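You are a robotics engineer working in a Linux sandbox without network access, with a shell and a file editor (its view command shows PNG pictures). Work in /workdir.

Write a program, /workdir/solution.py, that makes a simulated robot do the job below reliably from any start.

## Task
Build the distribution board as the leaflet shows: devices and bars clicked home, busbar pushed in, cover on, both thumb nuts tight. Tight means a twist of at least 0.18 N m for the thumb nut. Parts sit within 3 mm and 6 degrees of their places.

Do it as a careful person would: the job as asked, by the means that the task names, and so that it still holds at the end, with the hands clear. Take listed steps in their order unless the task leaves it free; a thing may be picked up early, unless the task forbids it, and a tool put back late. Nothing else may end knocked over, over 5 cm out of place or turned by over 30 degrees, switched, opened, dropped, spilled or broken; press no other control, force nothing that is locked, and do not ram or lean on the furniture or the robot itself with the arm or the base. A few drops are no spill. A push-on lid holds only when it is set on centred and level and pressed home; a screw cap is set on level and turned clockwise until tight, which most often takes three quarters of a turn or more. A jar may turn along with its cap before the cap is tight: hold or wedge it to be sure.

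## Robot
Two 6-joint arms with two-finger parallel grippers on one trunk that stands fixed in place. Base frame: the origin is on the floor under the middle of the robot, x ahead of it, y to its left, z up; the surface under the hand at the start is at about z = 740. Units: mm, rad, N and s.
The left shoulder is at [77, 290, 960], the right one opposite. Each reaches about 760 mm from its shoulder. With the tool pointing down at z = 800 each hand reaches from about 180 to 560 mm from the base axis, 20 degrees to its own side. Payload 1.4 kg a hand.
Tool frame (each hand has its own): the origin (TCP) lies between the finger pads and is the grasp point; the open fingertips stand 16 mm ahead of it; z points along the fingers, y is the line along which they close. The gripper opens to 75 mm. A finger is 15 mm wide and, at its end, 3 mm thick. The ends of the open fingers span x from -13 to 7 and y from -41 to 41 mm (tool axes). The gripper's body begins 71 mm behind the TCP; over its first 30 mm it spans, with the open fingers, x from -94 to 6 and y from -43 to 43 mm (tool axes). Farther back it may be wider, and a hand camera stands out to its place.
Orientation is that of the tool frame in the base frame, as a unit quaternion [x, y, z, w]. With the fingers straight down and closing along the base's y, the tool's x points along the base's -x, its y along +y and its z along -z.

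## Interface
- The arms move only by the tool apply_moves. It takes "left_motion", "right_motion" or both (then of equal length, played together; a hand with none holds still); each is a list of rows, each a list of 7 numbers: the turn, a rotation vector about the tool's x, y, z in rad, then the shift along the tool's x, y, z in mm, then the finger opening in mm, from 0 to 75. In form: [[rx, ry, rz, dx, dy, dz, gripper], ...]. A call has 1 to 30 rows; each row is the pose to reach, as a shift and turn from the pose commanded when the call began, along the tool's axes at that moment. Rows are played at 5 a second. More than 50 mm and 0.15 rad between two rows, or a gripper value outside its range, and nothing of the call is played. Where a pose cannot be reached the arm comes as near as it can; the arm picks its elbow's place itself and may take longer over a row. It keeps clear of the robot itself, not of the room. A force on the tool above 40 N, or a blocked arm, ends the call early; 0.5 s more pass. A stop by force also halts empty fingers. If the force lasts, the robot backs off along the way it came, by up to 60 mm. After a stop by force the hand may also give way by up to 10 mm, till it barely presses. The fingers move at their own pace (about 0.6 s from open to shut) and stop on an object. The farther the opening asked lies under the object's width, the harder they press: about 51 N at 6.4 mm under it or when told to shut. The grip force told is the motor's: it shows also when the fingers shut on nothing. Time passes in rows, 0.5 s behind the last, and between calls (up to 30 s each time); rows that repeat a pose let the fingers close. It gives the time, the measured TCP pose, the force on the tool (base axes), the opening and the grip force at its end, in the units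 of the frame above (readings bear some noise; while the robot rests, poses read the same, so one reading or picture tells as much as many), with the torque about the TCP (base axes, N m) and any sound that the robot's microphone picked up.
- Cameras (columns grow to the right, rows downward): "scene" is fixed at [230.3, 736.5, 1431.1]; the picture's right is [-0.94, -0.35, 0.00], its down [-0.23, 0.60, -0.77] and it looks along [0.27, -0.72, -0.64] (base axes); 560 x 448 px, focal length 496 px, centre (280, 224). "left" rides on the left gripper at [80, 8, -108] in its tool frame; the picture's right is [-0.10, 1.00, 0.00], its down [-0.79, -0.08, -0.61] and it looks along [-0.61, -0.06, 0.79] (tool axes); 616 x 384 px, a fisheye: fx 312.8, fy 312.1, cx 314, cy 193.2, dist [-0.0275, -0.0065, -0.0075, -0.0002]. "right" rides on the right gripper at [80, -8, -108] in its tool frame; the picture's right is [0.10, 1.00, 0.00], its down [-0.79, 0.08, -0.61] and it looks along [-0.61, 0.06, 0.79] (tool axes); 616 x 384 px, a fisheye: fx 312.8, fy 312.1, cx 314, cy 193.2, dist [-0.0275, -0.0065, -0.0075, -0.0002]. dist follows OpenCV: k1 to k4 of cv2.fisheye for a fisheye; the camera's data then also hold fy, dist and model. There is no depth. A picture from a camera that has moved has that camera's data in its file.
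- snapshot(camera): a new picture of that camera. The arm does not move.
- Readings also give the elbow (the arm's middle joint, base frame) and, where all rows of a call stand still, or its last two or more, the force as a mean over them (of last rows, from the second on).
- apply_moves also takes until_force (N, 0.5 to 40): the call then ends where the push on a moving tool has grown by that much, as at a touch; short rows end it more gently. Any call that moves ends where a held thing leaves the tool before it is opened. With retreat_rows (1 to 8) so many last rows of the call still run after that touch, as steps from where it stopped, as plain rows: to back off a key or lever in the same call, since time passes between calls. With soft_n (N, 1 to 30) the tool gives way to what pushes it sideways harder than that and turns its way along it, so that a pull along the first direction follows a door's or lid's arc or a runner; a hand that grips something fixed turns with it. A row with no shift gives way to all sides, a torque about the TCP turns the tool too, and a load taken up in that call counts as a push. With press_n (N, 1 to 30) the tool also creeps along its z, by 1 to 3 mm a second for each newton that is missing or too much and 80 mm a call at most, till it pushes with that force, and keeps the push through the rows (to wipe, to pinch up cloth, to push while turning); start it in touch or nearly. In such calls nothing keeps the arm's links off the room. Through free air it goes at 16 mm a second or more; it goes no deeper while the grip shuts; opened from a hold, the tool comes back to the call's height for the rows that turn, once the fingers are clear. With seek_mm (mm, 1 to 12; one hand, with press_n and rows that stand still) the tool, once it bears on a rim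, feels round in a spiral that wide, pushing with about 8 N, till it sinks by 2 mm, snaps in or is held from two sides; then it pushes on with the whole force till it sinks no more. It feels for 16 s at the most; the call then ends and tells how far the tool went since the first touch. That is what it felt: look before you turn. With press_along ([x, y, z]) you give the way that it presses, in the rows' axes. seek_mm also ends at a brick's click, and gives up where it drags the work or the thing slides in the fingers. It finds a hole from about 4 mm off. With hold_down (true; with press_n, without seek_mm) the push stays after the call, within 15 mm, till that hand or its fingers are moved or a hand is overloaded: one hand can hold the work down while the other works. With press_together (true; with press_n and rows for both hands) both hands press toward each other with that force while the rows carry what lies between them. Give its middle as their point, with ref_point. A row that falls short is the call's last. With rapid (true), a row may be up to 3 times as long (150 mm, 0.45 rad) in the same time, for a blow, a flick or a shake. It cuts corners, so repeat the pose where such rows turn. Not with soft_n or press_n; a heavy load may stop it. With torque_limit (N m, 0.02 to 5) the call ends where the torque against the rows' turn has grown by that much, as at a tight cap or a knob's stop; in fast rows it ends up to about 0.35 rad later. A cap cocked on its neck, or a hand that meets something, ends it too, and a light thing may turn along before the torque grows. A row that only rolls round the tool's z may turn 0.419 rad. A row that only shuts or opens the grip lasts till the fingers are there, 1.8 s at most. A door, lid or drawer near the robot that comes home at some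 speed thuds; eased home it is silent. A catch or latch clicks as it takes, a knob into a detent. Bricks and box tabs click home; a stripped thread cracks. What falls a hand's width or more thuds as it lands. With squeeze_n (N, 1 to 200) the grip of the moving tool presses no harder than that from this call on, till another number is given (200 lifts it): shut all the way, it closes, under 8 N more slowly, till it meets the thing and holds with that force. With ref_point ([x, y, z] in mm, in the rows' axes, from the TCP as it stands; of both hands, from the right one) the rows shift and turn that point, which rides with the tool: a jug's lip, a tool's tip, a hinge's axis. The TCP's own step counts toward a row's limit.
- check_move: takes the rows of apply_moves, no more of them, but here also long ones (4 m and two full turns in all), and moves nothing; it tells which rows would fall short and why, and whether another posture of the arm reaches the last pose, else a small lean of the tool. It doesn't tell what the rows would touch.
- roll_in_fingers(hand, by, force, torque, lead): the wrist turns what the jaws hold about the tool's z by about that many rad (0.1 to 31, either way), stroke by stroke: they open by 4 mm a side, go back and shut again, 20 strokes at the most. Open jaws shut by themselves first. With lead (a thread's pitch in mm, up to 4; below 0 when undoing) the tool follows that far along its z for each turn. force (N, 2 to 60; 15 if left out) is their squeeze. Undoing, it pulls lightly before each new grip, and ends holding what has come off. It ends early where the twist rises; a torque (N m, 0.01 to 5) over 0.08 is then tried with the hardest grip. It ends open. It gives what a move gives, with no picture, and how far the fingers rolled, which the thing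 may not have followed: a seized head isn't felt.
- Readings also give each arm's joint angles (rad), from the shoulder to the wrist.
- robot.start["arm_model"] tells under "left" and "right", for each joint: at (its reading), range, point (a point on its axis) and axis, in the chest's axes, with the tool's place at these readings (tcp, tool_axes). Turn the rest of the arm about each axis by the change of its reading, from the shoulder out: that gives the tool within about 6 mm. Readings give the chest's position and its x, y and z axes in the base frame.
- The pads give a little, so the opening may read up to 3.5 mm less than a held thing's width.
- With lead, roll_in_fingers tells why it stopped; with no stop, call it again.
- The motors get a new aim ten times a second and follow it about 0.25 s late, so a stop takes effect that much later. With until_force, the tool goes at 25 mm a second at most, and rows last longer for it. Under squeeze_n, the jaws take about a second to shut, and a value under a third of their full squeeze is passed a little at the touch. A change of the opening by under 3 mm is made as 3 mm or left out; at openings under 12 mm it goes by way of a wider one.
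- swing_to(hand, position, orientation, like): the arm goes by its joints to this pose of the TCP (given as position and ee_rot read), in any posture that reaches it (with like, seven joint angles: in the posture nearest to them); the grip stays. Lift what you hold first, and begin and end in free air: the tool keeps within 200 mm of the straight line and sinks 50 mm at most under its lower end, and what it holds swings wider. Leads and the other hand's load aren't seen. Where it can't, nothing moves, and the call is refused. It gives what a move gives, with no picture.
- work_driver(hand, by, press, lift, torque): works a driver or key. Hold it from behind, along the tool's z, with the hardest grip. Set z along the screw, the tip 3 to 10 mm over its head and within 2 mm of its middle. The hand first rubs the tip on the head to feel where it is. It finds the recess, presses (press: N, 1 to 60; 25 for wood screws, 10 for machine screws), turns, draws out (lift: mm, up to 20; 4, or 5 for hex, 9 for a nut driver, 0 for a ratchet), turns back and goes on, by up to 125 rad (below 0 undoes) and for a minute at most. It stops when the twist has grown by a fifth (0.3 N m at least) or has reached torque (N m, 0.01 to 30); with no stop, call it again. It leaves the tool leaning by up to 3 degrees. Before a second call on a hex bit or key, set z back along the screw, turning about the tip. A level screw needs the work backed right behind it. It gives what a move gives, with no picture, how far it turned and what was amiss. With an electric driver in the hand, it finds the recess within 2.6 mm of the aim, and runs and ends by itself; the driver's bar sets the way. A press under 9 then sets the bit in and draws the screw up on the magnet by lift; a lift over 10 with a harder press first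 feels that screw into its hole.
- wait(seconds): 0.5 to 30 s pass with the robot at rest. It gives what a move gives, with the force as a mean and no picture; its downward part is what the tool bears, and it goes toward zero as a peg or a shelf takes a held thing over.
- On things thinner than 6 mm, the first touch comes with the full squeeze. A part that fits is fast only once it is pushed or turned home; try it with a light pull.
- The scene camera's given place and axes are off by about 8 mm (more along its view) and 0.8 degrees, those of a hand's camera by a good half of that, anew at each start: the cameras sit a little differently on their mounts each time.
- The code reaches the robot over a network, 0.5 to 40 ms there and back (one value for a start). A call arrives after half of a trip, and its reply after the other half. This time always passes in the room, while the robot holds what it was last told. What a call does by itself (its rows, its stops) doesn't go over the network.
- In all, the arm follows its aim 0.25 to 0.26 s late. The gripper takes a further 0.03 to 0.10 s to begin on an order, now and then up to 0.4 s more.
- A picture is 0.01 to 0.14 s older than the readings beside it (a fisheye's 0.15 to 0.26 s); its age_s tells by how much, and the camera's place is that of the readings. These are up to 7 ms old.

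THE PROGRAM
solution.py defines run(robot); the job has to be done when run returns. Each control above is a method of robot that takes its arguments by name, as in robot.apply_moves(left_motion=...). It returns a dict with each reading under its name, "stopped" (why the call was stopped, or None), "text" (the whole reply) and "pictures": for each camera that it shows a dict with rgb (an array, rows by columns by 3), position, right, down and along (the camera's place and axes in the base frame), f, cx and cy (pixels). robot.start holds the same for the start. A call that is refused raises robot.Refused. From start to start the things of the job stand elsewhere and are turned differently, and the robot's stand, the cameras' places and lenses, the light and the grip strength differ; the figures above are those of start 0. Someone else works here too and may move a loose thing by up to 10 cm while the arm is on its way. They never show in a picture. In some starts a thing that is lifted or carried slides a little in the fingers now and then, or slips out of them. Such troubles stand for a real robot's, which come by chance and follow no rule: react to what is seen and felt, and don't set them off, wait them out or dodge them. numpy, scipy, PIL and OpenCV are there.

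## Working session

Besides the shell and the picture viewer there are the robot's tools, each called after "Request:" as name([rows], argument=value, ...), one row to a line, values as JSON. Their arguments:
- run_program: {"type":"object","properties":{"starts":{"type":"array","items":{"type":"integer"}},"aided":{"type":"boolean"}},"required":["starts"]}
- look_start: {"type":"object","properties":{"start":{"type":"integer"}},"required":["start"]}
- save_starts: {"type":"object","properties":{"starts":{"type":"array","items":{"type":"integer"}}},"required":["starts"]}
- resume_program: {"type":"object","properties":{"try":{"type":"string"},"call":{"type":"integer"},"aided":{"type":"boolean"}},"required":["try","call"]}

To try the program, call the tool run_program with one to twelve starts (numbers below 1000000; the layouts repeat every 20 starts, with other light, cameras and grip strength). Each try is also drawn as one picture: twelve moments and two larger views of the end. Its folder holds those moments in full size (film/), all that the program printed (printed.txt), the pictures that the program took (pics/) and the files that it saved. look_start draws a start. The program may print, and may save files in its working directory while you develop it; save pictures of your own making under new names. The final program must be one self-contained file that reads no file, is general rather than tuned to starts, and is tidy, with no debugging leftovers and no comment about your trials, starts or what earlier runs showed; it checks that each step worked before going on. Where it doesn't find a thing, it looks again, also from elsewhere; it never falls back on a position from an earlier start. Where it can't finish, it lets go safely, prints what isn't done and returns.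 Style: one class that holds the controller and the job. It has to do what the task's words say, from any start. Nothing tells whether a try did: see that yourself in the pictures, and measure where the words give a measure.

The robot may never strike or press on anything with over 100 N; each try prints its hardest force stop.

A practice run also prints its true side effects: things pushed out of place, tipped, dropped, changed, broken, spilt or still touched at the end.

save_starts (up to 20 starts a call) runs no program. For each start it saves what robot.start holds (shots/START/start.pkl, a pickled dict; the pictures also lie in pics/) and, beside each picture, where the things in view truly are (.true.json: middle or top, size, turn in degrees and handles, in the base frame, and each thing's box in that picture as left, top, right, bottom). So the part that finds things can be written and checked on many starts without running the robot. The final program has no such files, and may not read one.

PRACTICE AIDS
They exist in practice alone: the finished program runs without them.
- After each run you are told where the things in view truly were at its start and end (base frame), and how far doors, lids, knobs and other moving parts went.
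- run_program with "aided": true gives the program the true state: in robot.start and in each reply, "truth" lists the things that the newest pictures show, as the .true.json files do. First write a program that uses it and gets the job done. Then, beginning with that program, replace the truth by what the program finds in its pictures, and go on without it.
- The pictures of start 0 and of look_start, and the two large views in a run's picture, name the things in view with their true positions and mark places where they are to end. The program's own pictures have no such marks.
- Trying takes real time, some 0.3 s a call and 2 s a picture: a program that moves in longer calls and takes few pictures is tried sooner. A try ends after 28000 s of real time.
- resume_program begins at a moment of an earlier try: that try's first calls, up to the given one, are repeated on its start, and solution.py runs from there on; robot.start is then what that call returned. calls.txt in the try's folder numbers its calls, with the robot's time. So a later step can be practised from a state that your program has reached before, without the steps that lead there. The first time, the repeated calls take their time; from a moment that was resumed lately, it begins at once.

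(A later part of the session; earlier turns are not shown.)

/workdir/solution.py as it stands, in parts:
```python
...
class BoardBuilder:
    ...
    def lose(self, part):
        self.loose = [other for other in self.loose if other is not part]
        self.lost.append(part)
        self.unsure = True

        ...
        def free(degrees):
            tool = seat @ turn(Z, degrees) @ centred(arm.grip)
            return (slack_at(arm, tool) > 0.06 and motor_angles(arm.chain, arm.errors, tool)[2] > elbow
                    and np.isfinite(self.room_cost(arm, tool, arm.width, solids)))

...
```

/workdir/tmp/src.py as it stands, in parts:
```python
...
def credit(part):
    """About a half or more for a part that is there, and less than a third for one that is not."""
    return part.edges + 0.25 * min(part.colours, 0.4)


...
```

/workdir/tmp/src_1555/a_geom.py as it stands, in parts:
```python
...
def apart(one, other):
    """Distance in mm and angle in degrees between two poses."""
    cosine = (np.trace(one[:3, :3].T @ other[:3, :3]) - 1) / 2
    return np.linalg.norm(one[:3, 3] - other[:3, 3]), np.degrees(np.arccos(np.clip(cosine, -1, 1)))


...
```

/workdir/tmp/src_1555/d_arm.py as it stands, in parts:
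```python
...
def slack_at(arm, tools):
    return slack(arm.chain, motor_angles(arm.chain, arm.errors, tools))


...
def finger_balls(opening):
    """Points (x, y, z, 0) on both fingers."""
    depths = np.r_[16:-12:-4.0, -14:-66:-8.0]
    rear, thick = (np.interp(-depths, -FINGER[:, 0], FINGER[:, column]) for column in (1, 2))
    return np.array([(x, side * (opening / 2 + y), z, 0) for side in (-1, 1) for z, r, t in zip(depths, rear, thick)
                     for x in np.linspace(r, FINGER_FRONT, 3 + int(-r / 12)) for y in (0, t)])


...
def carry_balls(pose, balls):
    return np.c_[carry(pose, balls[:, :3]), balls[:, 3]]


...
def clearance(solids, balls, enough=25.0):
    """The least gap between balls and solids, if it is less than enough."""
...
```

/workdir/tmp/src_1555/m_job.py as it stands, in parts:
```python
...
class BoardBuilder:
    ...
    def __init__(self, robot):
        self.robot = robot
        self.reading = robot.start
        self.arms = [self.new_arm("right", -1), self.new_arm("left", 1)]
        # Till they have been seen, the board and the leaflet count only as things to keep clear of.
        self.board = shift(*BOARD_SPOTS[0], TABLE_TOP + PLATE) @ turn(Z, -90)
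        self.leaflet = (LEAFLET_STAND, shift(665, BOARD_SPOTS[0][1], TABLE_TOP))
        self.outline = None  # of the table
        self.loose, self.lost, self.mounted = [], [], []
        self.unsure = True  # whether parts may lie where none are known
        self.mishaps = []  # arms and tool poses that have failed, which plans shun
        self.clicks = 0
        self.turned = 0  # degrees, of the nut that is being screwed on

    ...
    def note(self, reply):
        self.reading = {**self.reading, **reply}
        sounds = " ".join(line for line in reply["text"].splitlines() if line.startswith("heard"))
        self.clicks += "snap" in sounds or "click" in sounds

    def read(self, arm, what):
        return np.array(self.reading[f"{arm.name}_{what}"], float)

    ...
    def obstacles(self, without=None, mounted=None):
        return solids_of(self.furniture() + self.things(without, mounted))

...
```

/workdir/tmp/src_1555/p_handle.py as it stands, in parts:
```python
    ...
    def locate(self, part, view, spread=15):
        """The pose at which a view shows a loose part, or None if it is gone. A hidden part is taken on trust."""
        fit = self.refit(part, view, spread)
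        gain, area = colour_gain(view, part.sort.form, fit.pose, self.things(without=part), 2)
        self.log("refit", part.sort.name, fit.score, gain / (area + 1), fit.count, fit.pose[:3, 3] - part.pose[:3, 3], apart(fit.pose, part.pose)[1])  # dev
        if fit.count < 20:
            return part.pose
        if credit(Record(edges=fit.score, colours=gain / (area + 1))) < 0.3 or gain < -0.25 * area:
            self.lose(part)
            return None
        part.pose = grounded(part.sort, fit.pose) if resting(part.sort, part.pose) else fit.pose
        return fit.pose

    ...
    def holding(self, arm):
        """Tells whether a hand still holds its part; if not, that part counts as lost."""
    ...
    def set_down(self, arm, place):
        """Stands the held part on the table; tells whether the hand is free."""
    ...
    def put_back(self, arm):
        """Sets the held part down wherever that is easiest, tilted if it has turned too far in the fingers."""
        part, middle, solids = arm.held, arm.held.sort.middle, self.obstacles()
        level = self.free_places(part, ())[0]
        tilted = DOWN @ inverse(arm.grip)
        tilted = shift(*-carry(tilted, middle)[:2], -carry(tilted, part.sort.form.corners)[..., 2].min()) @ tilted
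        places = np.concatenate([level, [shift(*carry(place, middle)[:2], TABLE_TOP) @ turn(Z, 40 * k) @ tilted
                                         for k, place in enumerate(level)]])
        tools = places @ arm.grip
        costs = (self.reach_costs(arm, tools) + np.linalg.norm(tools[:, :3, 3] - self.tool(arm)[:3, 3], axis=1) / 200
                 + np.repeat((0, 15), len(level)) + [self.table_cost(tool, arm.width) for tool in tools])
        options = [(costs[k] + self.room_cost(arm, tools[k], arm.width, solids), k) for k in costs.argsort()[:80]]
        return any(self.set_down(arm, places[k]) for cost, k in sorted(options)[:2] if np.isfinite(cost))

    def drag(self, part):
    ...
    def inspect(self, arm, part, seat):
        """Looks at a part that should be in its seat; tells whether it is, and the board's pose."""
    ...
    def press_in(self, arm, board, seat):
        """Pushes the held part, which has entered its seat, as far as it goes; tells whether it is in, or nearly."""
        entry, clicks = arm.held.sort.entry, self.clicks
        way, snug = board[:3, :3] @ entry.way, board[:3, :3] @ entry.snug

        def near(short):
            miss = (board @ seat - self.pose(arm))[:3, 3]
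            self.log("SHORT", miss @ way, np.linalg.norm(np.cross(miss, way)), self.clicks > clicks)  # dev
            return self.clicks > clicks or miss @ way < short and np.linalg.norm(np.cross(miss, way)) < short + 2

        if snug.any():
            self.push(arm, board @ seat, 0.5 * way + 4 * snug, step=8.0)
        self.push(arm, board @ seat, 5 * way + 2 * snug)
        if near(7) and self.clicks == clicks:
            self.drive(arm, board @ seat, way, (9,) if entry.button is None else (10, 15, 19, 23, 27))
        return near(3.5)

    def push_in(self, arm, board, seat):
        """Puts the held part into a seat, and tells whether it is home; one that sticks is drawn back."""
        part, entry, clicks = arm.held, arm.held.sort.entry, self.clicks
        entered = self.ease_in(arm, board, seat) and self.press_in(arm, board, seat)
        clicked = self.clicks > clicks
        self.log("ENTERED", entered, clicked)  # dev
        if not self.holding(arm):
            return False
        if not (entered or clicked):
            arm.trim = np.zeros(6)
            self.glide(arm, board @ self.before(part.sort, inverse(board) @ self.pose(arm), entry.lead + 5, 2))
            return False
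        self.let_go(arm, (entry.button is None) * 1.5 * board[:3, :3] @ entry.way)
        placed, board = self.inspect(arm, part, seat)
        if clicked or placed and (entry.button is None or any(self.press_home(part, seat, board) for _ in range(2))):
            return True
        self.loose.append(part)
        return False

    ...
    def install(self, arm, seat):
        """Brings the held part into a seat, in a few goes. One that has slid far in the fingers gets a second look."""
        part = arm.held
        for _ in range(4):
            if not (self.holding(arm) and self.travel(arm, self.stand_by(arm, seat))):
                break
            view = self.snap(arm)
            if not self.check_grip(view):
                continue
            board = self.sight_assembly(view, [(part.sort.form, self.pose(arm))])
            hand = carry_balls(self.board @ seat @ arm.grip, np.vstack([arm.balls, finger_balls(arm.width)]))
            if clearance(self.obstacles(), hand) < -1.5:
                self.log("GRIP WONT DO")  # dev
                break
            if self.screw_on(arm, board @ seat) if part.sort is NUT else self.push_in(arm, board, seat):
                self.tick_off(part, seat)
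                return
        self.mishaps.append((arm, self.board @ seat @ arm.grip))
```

```bash
cd /workdir && cat src/o_plan.py; ls runs/047_start351 | grep -v "^cp" | head -20
```

```text
    # ---- planning how to take a part and where to put it

    def reach_costs(self, arm, tools):
        """The cost of taking up tool poses, of seeing them from before, and of leaving them upward or backward."""
        room = [slack_at(arm, poses) for poses in (tools, shift(z=30) @ tools, tools @ shift(z=-HOVER))]
        eyes = (tools @ (shift(z=-HOVER) @ arm.mount))[..., :3, 3]
        costs = penalty(np.min(room, 0), 0.05, 0.12) + 5 * behind_trunk(eyes, tools[..., :3, 3])
        for other, tool in self.mishaps:
            if other is arm:
                alike = (tools[..., :3, :3] * tool[:3, :3]).sum((-1, -2)) > 2.8
                costs = costs + 5 * alike * (np.linalg.norm(tools[..., :3, 3] - tool[:3, 3], axis=-1) < 50)
        return costs

    def room_cost(self, arm, tool, width, solids, spare=SPARE):
        """The cost of the nearness of other things to the hand and the arm at a grip."""
        balls = np.vstack([finger_balls(width), swept(finger_balls(min(width + spare, 75)))])
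        fingers = clearance(solids, carry_balls(tool, balls), 8)
        if fingers < 1:
            return np.inf
        body = self.gap(arm, motor_angles(arm.chain, arm.errors, tool), solids, swept(arm.balls))
        return penalty(fingers, 1, 2) + penalty(body, 4, 8)

    def holding_cost(self, arm, tool, width, solids):
        return self.reach_costs(arm, tool) + self.room_cost(arm, tool, width, solids)

    def table_cost(self, tool, width):
        """Like room_cost, on a bare table."""
        fingers, body = ((balls[:, :3] @ tool[2, :3] - balls[:, 3]).min() + tool[2, 3] - TABLE_TOP
                         for balls in (finger_balls(width), self.arms[0].balls))
        return penalty(min(fingers, 8), 1, 2) + penalty(min(body, 25), 4, 8)

    def grip_costs(self, sort, pose, solids, skew=0):
        """For each arm and each grip, the cost of holding a part so at a pose."""
        sort.grips = sort.grips or grips_of(sort)
        tools = skewed(pose @ sort.grips.poses, skew)
        costs = np.array([self.reach_costs(arm, tools) for arm in self.arms])
        costs[:, (tools[:, 2, 2] > -0.4) | (np.abs(tools[:, 2, 1]) > 0.75)] = np.inf
        for side, number in np.argwhere(np.isfinite(costs)):
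            costs[side, number] += self.room_cost(self.arms[side], tools[number], sort.grips.widths[number], solids)
        return costs

    def seat_costs(self, sort, seat, solids):
        """Like grip_costs, for a part in a seat; the arm should also reach the place where the part waits before it."""
        costs = self.grip_costs(sort, self.board @ seat, solids)
        tools = self.board @ self.before(sort, seat, sort.entry.lead + 5, 9) @ sort.grips.poses
        return costs + [REGRIP * (slack_at(arm, tools) < 0.04) for arm in self.arms]

    def room_on_table(self, points, part, shunned=()):
        """How far points on the table are from its edge, from all things but a part, and from shunned parts' space."""
        solids = solids_of([self.leaflet, (TRUNK, np.eye(4))] + self.things(without=part))
        points = points * (1, 1, 0) + (TABLE_TOP + 4) * Z
        return np.min([gaps(solids, points).min(1), within(self.outline, points) - 10]
                      + [np.linalg.norm(points - middle_of(other), axis=1) - 100 for other in shunned], 0)

    def free_sites(self, part, shunned):
        """Places and headings on the table that leave room for a part."""
        form = part.sort.form
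        radius = np.linalg.norm(form.high - form.low) / 2
        spots = np.array(list(itertools.product(range(280, 620, 20), range(-500, 501, 20), [TABLE_TOP])))
        room = self.room_on_table(spots, part, shunned) - min(radius, 60)
        merit, sites = np.where(room > 12, np.minimum(room, 70) - 0.06 * np.abs(spots[:, 1]), -np.inf), []
        while np.isfinite(merit.max()) and len(sites) < 500:
            spot = spots[merit.argmax()]
            sites += [site for site in (shift(*spot) @ turn(Z, yaw) for yaw in range(0, 360, 20)) if radius < 60
                      or self.room_on_table(carry(site, form.points[::9] - part.sort.middle), part, shunned).min() > 15]
            merit[np.linalg.norm(spots - spot, axis=1) < 75] = -np.inf
        return np.array(sites)

    def free_places(self, part, shunned):
        """Poses in which a part may be set down, and the rough cost of each grip there."""
        sort, grips, sites = part.sort, part.sort.grips, self.free_sites(part, shunned)
        awry = part.pose[2, 2] < -0.9 or not resting(sort, part.pose)
        places, costs = [], []
        for stance in sort.stances:
            if len(sites) and (awry or stance[2, 2] > 0.9 or stance[2, :3] @ part.pose[2, :3] > 0.9):
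                stance = shift(*-carry(stance, sort.middle)[:2]) @ stance
                bare = np.array([self.table_cost(sites[0] @ stance @ pose, width)
                                 for pose, width in zip(grips.poses, grips.widths)])
                axes = (stance @ grips.poses)[:, 2]
                usable = np.isfinite(bare) & (axes[:, 2] < -0.4) & (np.abs(axes[:, 1]) < 0.3)
                tools = sites[:, None] @ (stance @ grips.poses[usable] @ shift(z=-15))
                places.append(sites @ stance)
                costs.append(np.full((len(sites), 2, len(bare)), np.inf, np.float32))
                for side, arm in enumerate(self.arms):
                    room = slack(arm.chain, angles_of(arm.chain, tools) - arm.errors[:6])
                    costs[-1][:, side, usable] = penalty(room, 0.15, 0.2) + bare[usable]
        return (np.concatenate(places), np.concatenate(costs)) if places else ([], [])

    def plan(self, part, seat, aside=False, shunned=()):
        """The next move that brings a part toward its seat: an arm, a grip and maybe a place to set it down."""
        sort, solids = part.sort, self.obstacles(without=part)
        firsts = [self.grip_costs(sort, part.pose, solids)]
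        if firsts[0].min() > 3:
            wide = np.where(sort.grips.widths > 46, np.inf, 0)
            firsts += [self.grip_costs(sort, part.pose, solids, skew) + (skew / 10) ** 2 + wide for skew in SKEWS[1:]]
        first = np.min(firsts, 0) + sort.grips.costs
        grips, twins = sort.grips, [seat @ twin for twin in sort.twins]
        later = self.obstacles(part, self.mounted_before(sort, seat))
        lasts = np.array([self.seat_costs(sort, twin, later) for twin in twins])
        last = lasts.min(0) + 4 * (1 - grips.poses[:, :3, 2] @ sort.entry.way)
        if sort is NUT:  # long strokes are best, with the wrist near the stud's axis
            stroke = np.isfinite(lasts + np.roll(lasts, 1, 0)).sum(0)
            wrists = grips.poses @ np.r_[self.arms[0].chain.wrist, 1]
            last += 45 / (stroke + 0.1) + np.linalg.norm(wrists[:, :2], axis=1) / 12

        def move(costs, place=None):
            side, number = least(costs)
            return Record(arm=self.arms[side], grip=grips.poses[number], width=grips.widths[number], place=place,
                          seat=twins[lasts[:, side, number].argmin()], cost=costs.min(), taking=first[side, number],
                          skew=SKEWS[np.argmin([costs[side, number] for costs in firsts])])

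        direct = move(first + last + (np.inf if aside else 0))
        if direct.cost <= first.min() + last.min() + REGRIP:
            return direct
        places, between = self.free_places(part, shunned)
        checked = set()
        for _ in range(300 if len(places) else 0):
            totals, steps = cheapest_way(first, between, last, grips.costs)
            if totals.min() >= direct.cost:
                break
            if checked.issuperset(steps):
                return move(totals, places[steps[0][0]])
            for spot, side, number in set(steps) - checked:
                tool = places[spot] @ grips.poses[number]
                exact = self.holding_cost(self.arms[side], tool, grips.widths[number], solids)
                if exact > between[spot, side, number] + 1:
                    alike = (grips.poses[:, :3, :3] * grips.poses[number, :3, :3]).sum((1, 2)) > 2.95
                    between[spot, side, alike] = np.maximum(between[spot, side, alike], exact)
                between[spot, side, number] = exact
            checked.update(steps)
        return direct

    def mounted_before(self, sort, seat):
        """The parts that the board holds when it is a seat's turn."""
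        count = [step[1] is seat for step in LEAFLET].index(True)
        return self.mounted + [Record(sort=sort, seat=seat) for sort, seat in LEAFLET[len(self.mounted):count]]

    def in_the_way(self, part):
        """The loose parts that must go for a part to be taken most easily."""
        costs = self.grip_costs(part.sort, part.pose, self.fixed_obstacles()) + part.sort.grips.costs
        near = [(other, solids_of([(other.sort.form, other.pose)])) for other in self.loose
                if other is not part and np.linalg.norm(middle_of(other) - middle_of(part)) < 280]
        best = Record(cost=np.inf, parts=[])
        for side, number in np.transpose(np.unravel_index(costs.argsort(None), costs.shape)):
            if costs[side, number] >= best.cost:
                break
            tool, width = part.pose @ part.sort.grips.poses[number], part.sort.grips.widths[number]
            parts = [other for other, solids in near if self.room_cost(self.arms[side], tool, width, solids) > 2.5]
            best = cheaper(best, Record(cost=costs[side, number] + 2 * REGRIP * len(parts), parts=parts))
        return best.parts

    def fingertip(self, spots, way, solids):
        """The arm and the tool pose, with its tip at the origin, that press most easily along a way at some spots."""
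        tools = np.array([turn(Z, heading) @ turn(Y, lean) @ turn(Z, roll - heading) @ DOWN @ shift(*-TIP)
                          for lean in range(0, 65, 5) for heading in range(0, 360, 15) for roll in range(0, 360, 15)])
        slant = tools[:, :3, 2] @ way
        costs = np.array([np.max([self.reach_costs(arm, shift(*spot) @ tools) for spot in spots], 0)
                          for arm in self.arms])
        costs += np.where(slant > 0.45, 25 * (1 - slant), np.inf)
        best = Record(cost=np.inf)
        for side, number in np.transpose(np.unravel_index(costs.argsort(None)[:1500], costs.shape)):
            if costs[side, number] >= best.cost - 0.5:
                break
            arm, tool = self.arms[side], tools[number]
            room = max(self.room_cost(arm, shift(*spot - 5 * way) @ tool, 0, solids, spare=0) for spot in spots)
            best = cheaper(best, Record(cost=costs[side, number] + room, arm=arm, tool=tool))
        return best

    def ease_of(self, part, pose, solids):
        """A cost of taking a part at a pose: low if there are several ways, and else shrinking toward the arms."""
        costs = np.sort(self.grip_costs(part.sort, pose, solids) + part.sort.grips.costs, None)[:6]
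        distance = min(np.linalg.norm(arm.chain.foot - pose[:3, 3]) for arm in self.arms)
        return np.minimum(costs, 20).mean() + distance / 30

    def plan_drag(self, part):
        """A straight slide after which a part is easier to take, with the fingertip that does it, or None."""
        solids, points = self.obstacles(without=part), carry(part.pose, part.sort.form.points[::3])
        balls = np.c_[points[:, :2], np.maximum(points[:, 2], points[:, 2].min() + 4), np.zeros(len(points))]
        now, options = self.ease_of(part, part.pose, solids), []
        needed = min(clearance(solids, balls) - 0.5, 3)
        for heading, length in itertools.product(range(0, 360, 20), (30, 60, 100, 140)):
            way = carry(turn(Z, heading), length * X)
            rooms = (clearance(solids, balls + np.r_[way * k / length, 0]) for k in range(5, length + 15, 5))
            if within(self.outline, [middle_of(part) + way])[0] > 50 and all(room > needed for room in rooms):
                options.append((self.ease_of(part, shift(*way) @ part.pose, solids) + length / 60, way))
        spot = top_spot(part.sort.form, part.pose)
        for cost, way in sorted(options, key=lambda option: option[0])[:8]:
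            finger = self.fingertip([spot, spot + way / 2, spot + way], -Z, solids) if cost < now else None
            if finger and np.isfinite(finger.cost):
                return Record(arm=finger.arm, tool=shift(*spot) @ finger.tool, way=way)
        return None
calls.txt
film
film.png
log.txt
pics
printed.txt
solution.py
v000.pkl
v001.pkl
v002.pkl
v003.pkl
v004.pkl
v005.pkl
v006.pkl
v007.pkl
v008.pkl
v009.pkl
v010.pkl
v011.pkl
v012.pkl
```

```bash
cd /workdir && python - <<'EOF'
def sub(path, old, new):
    s = open(path).read()
    assert s.count(old) == 1, (path, s.count(old), old)
    open(path, 'w').write(s.replace(old, new))

sub('src/m_job.py', '''        self.clicks += "snap" in sounds or "click" in sounds
''', '''        self.clicks += ("snap" in sounds or "click" in sounds) - ("pop" in sounds)
''')
sub('src/m_job.py', '''        self.clicks = 0
''', '''        self.clicks = 0  # catches that were heard to take, less those that popped out again
''')
sub('src/p_handle.py', '''        clicked = self.clicks > clicks
        self.log("ENTERED", entered, clicked)  # dev
        if not self.holding(arm):
            return False
        if not (entered or clicked):
''', '''        self.log("ENTERED", entered, self.clicks > clicks)  # dev
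        if not self.holding(arm):
            return False
        if not (entered or self.clicks > clicks):
''')
sub('src/p_handle.py', '''        placed, board = self.inspect(arm, part, seat)
        if clicked or''', '''        placed, board = self.inspect(arm, part, seat)
        clicked = self.clicks > clicks
        if clicked or''')
sub('src/p_handle.py', '''        if credit(Record(edges=fit.score, colours=gain / (area + 1))) < 0.3 or gain < -0.25 * area:
''', '''        needed = 0.3 if apart(fit.pose, part.pose)[0] < 8 else 0.55
        if credit(Record(edges=fit.score, colours=gain / (area + 1))) < needed or gain < -0.25 * area:
''')
sub('src/p_handle.py', '''            hand = carry_balls(self.board @ seat @ arm.grip, np.vstack([arm.balls, finger_balls(arm.width)]))
            if clearance(self.obstacles(), hand) < -1.5:
''', '''            tool = self.board @ seat @ arm.grip
            hand = carry_balls(tool, np.vstack([arm.balls, finger_balls(arm.width)]))
            if clearance(self.obstacles(), hand) < -1.5 or slack_at(arm, tool) < -0.02:
''')
EOF
grep -n "def apart" -A6 src/a_geom.py; grep -n "def slack" -A8 src/d_arm.py; grep -c "put_back\|PUTBACK" runs/047_*/log.txt | head -3; cat dev/ev.sh
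```

```text
51:def apart(one, other):
52-    """Distance in mm and angle in degrees between two poses."""
53-    cosine = (np.trace(one[:3, :3].T @ other[:3, :3]) - 1) / 2
54-    return np.linalg.norm(one[:3, 3] - other[:3, 3]), np.degrees(np.arccos(np.clip(cosine, -1, 1)))
55-
56-
57-def dot(one, other):
64:def slack(chain, angles):
65-    """Radians to the nearest joint limit; a nearly stretched elbow counts as one."""
66-    room = np.minimum(angles - chain.limits[0], chain.limits[1] - angles).min(-1)
67-    return np.minimum(room, angles[..., 2] - 0.3)
68-
69-
70-def limited(chain, angles, margin):
71-    return np.clip(angles, chain.limits[0] + margin, chain.limits[1] - margin)
72-
--
94:def slack_at(arm, tools):
95-    return slack(arm.chain, motor_angles(arm.chain, arm.errors, tools))
96-
97-
98-def aim_beyond(chain, errors, angles, point, force):
99-    """How far the soft motors must aim beyond some angles for a point of the tool to exert a force."""
100-    points = true_pose(chain, errors, angles + 1e-4 * np.eye(7, 6)) @ np.r_[point, 1]
101-    return (points[:6] - points[6])[:, :3] / 1e-4 @ force / STIFFNESS
102-
runs/047_start336/log.txt:0
runs/047_start337/log.txt:0
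runs/047_start338/log.txt:0
#!/bin/bash
# ev.sh run [from] [to] : events only
awk -v a=${2:-0} -v b=${3:-99999} '$1>=a && $1<=b' /workdir/runs/$1/log.txt | grep -E "PLAN|LOST|NONE|pop|EARLY|WONT|FOUND|ODD|HUNT|DRAG|DROP|GONE|BLOCKED|Error|force on|SHOVE|CHECK " | awk '!($2=="FOUND" && $1<150)' | sed -E 's/ real [0-9]+ cpu [0-9]+//; s/np.float64//g; s/(\.[0-9])[0-9]+/\1/g; s/\.0?([] ])/\1/g; s/ +/ /g; s/\[ /[/g; s/ \]/]/g; s/; the commanded.*//; s/earth leakage breaker/RCD/; s/ breaker//; s/arrester //; s/ skew 0//; s/ rows \[[^]]*\]//; s/ w [0-9.]+ g [0-9.]+//; s/\[\(.*\)\]//; s/right/R/; s/left/L/' | cut -c1-110
```

```bash
cd /workdir && python - <<'EOF'
def sub(path, old, new):
    s = open(path).read()
    assert s.count(old) == 1, (path, s.count(old), old)
    open(path, 'w').write(s.replace(old, new))

sub('src/p_handle.py', '''        if near(7) and self.clicks == clicks:''', '''        if near(7) and self.clicks <= clicks:''')
sub('src/p_handle.py', '''        """Sets the held part down wherever that is easiest, tilted if it has turned too far in the fingers."""
''', '''        """Sets the held part down wherever that is easiest, tilted if it has turned too far in the fingers.
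        It may not be as it was taken to be, so it is then sought afresh. Tells whether the hand is free."""
''')
sub('src/p_handle.py', '''        return any(self.set_down(arm, places[k]) for cost, k in sorted(options)[:2] if np.isfinite(cost))
''', '''        free = any(self.set_down(arm, places[k]) for cost, k in sorted(options)[:2] if np.isfinite(cost))
        self.log("PUTBACK", part.sort.name, free)  # dev
        if any(other is part for other in self.loose):
            self.lose(part)
        return free
''')
sub('src/p_handle.py', '''        """The pose at which a view shows a loose part, or None if it is gone. A hidden part is taken on trust."""
''', '''        """The pose at which a view shows a loose part, or None if it is gone. A hidden part is taken on trust;
        one that is not where it was may have tipped over, so it has to show clearly."""
''')
EOF
sed -i 's/|GONE|/|GONE|PUTBACK|/' dev/ev.sh
python dev/build.py final && python dev/unused.py; awk 'length>120' solution.py; diff tmp/final_1555.py solution.py; cp solution.py tmp/final_1730.py; python dev/build.py dev LIMIT=3200
```

```text
2431 lines
unused function run
unused function __init__
unused arg posture self
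unused arg rows_along self
unused arg gap self
unused arg riding_balls self
unused arg raised self
unused arg best_fit self
unused arg before self
1339c1339
<         self.clicks = 0
---
>         self.clicks = 0  # catches that were heard to take, less those that popped out again
1359c1359
<         self.clicks += "snap" in sounds or "click" in sounds
---
>         self.clicks += ("snap" in sounds or "click" in sounds) - ("pop" in sounds)
1945c1945,1946
<         """The pose at which a view shows a loose part, or None if it is gone. A hidden part is taken on trust."""
---
>         """The pose at which a view shows a loose part, or None if it is gone. A hidden part is taken on trust;
>         one that is not where it was may have tipped over, so it has to show clearly."""
1950c1951,1952
<         if credit(Record(edges=fit.score, colours=gain / (area + 1))) < 0.3 or gain < -0.25 * area:
---
>         needed = 0.3 if apart(fit.pose, part.pose)[0] < 8 else 0.55
>         if credit(Record(edges=fit.score, colours=gain / (area + 1))) < needed or gain < -0.25 * area:
2052c2054,2055
<         """Sets the held part down wherever that is easiest, tilted if it has turned too far in the fingers."""
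---
>         """Sets the held part down wherever that is easiest, tilted if it has turned too far in the fingers.
>         It may not be as it was taken to be, so it is then sought afresh. Tells whether the hand is free."""
2063c2066,2069
<         return any(self.set_down(arm, places[k]) for cost, k in sorted(options)[:2] if np.isfinite(cost))
---
>         free = any(self.set_down(arm, places[k]) for cost, k in sorted(options)[:2] if np.isfinite(cost))
>         if any(other is part for other in self.loose):
>             self.lose(part)
>         return free
2179c2185
<         if near(7) and self.clicks == clicks:
---
>         if near(7) and self.clicks <= clicks:
2187d2192
<         clicked = self.clicks > clicks
2190c2195
<         if not (entered or clicked):
---
>         if not (entered or self.clicks > clicks):
2195a2201
>         clicked = self.clicks > clicks
2215,2216c2221,2223
<             hand = carry_balls(self.board @ seat @ arm.grip, np.vstack([arm.balls, finger_balls(arm.width)]))
<             if clearance(self.obstacles(), hand) < -1.5:
---
>             tool = self.board @ seat @ arm.grip
>             hand = carry_balls(tool, np.vstack([arm.balls, finger_balls(arm.width)]))
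>             if clearance(self.obstacles(), hand) < -1.5 or slack_at(arm, tool) < -0.02:
2520 lines
```

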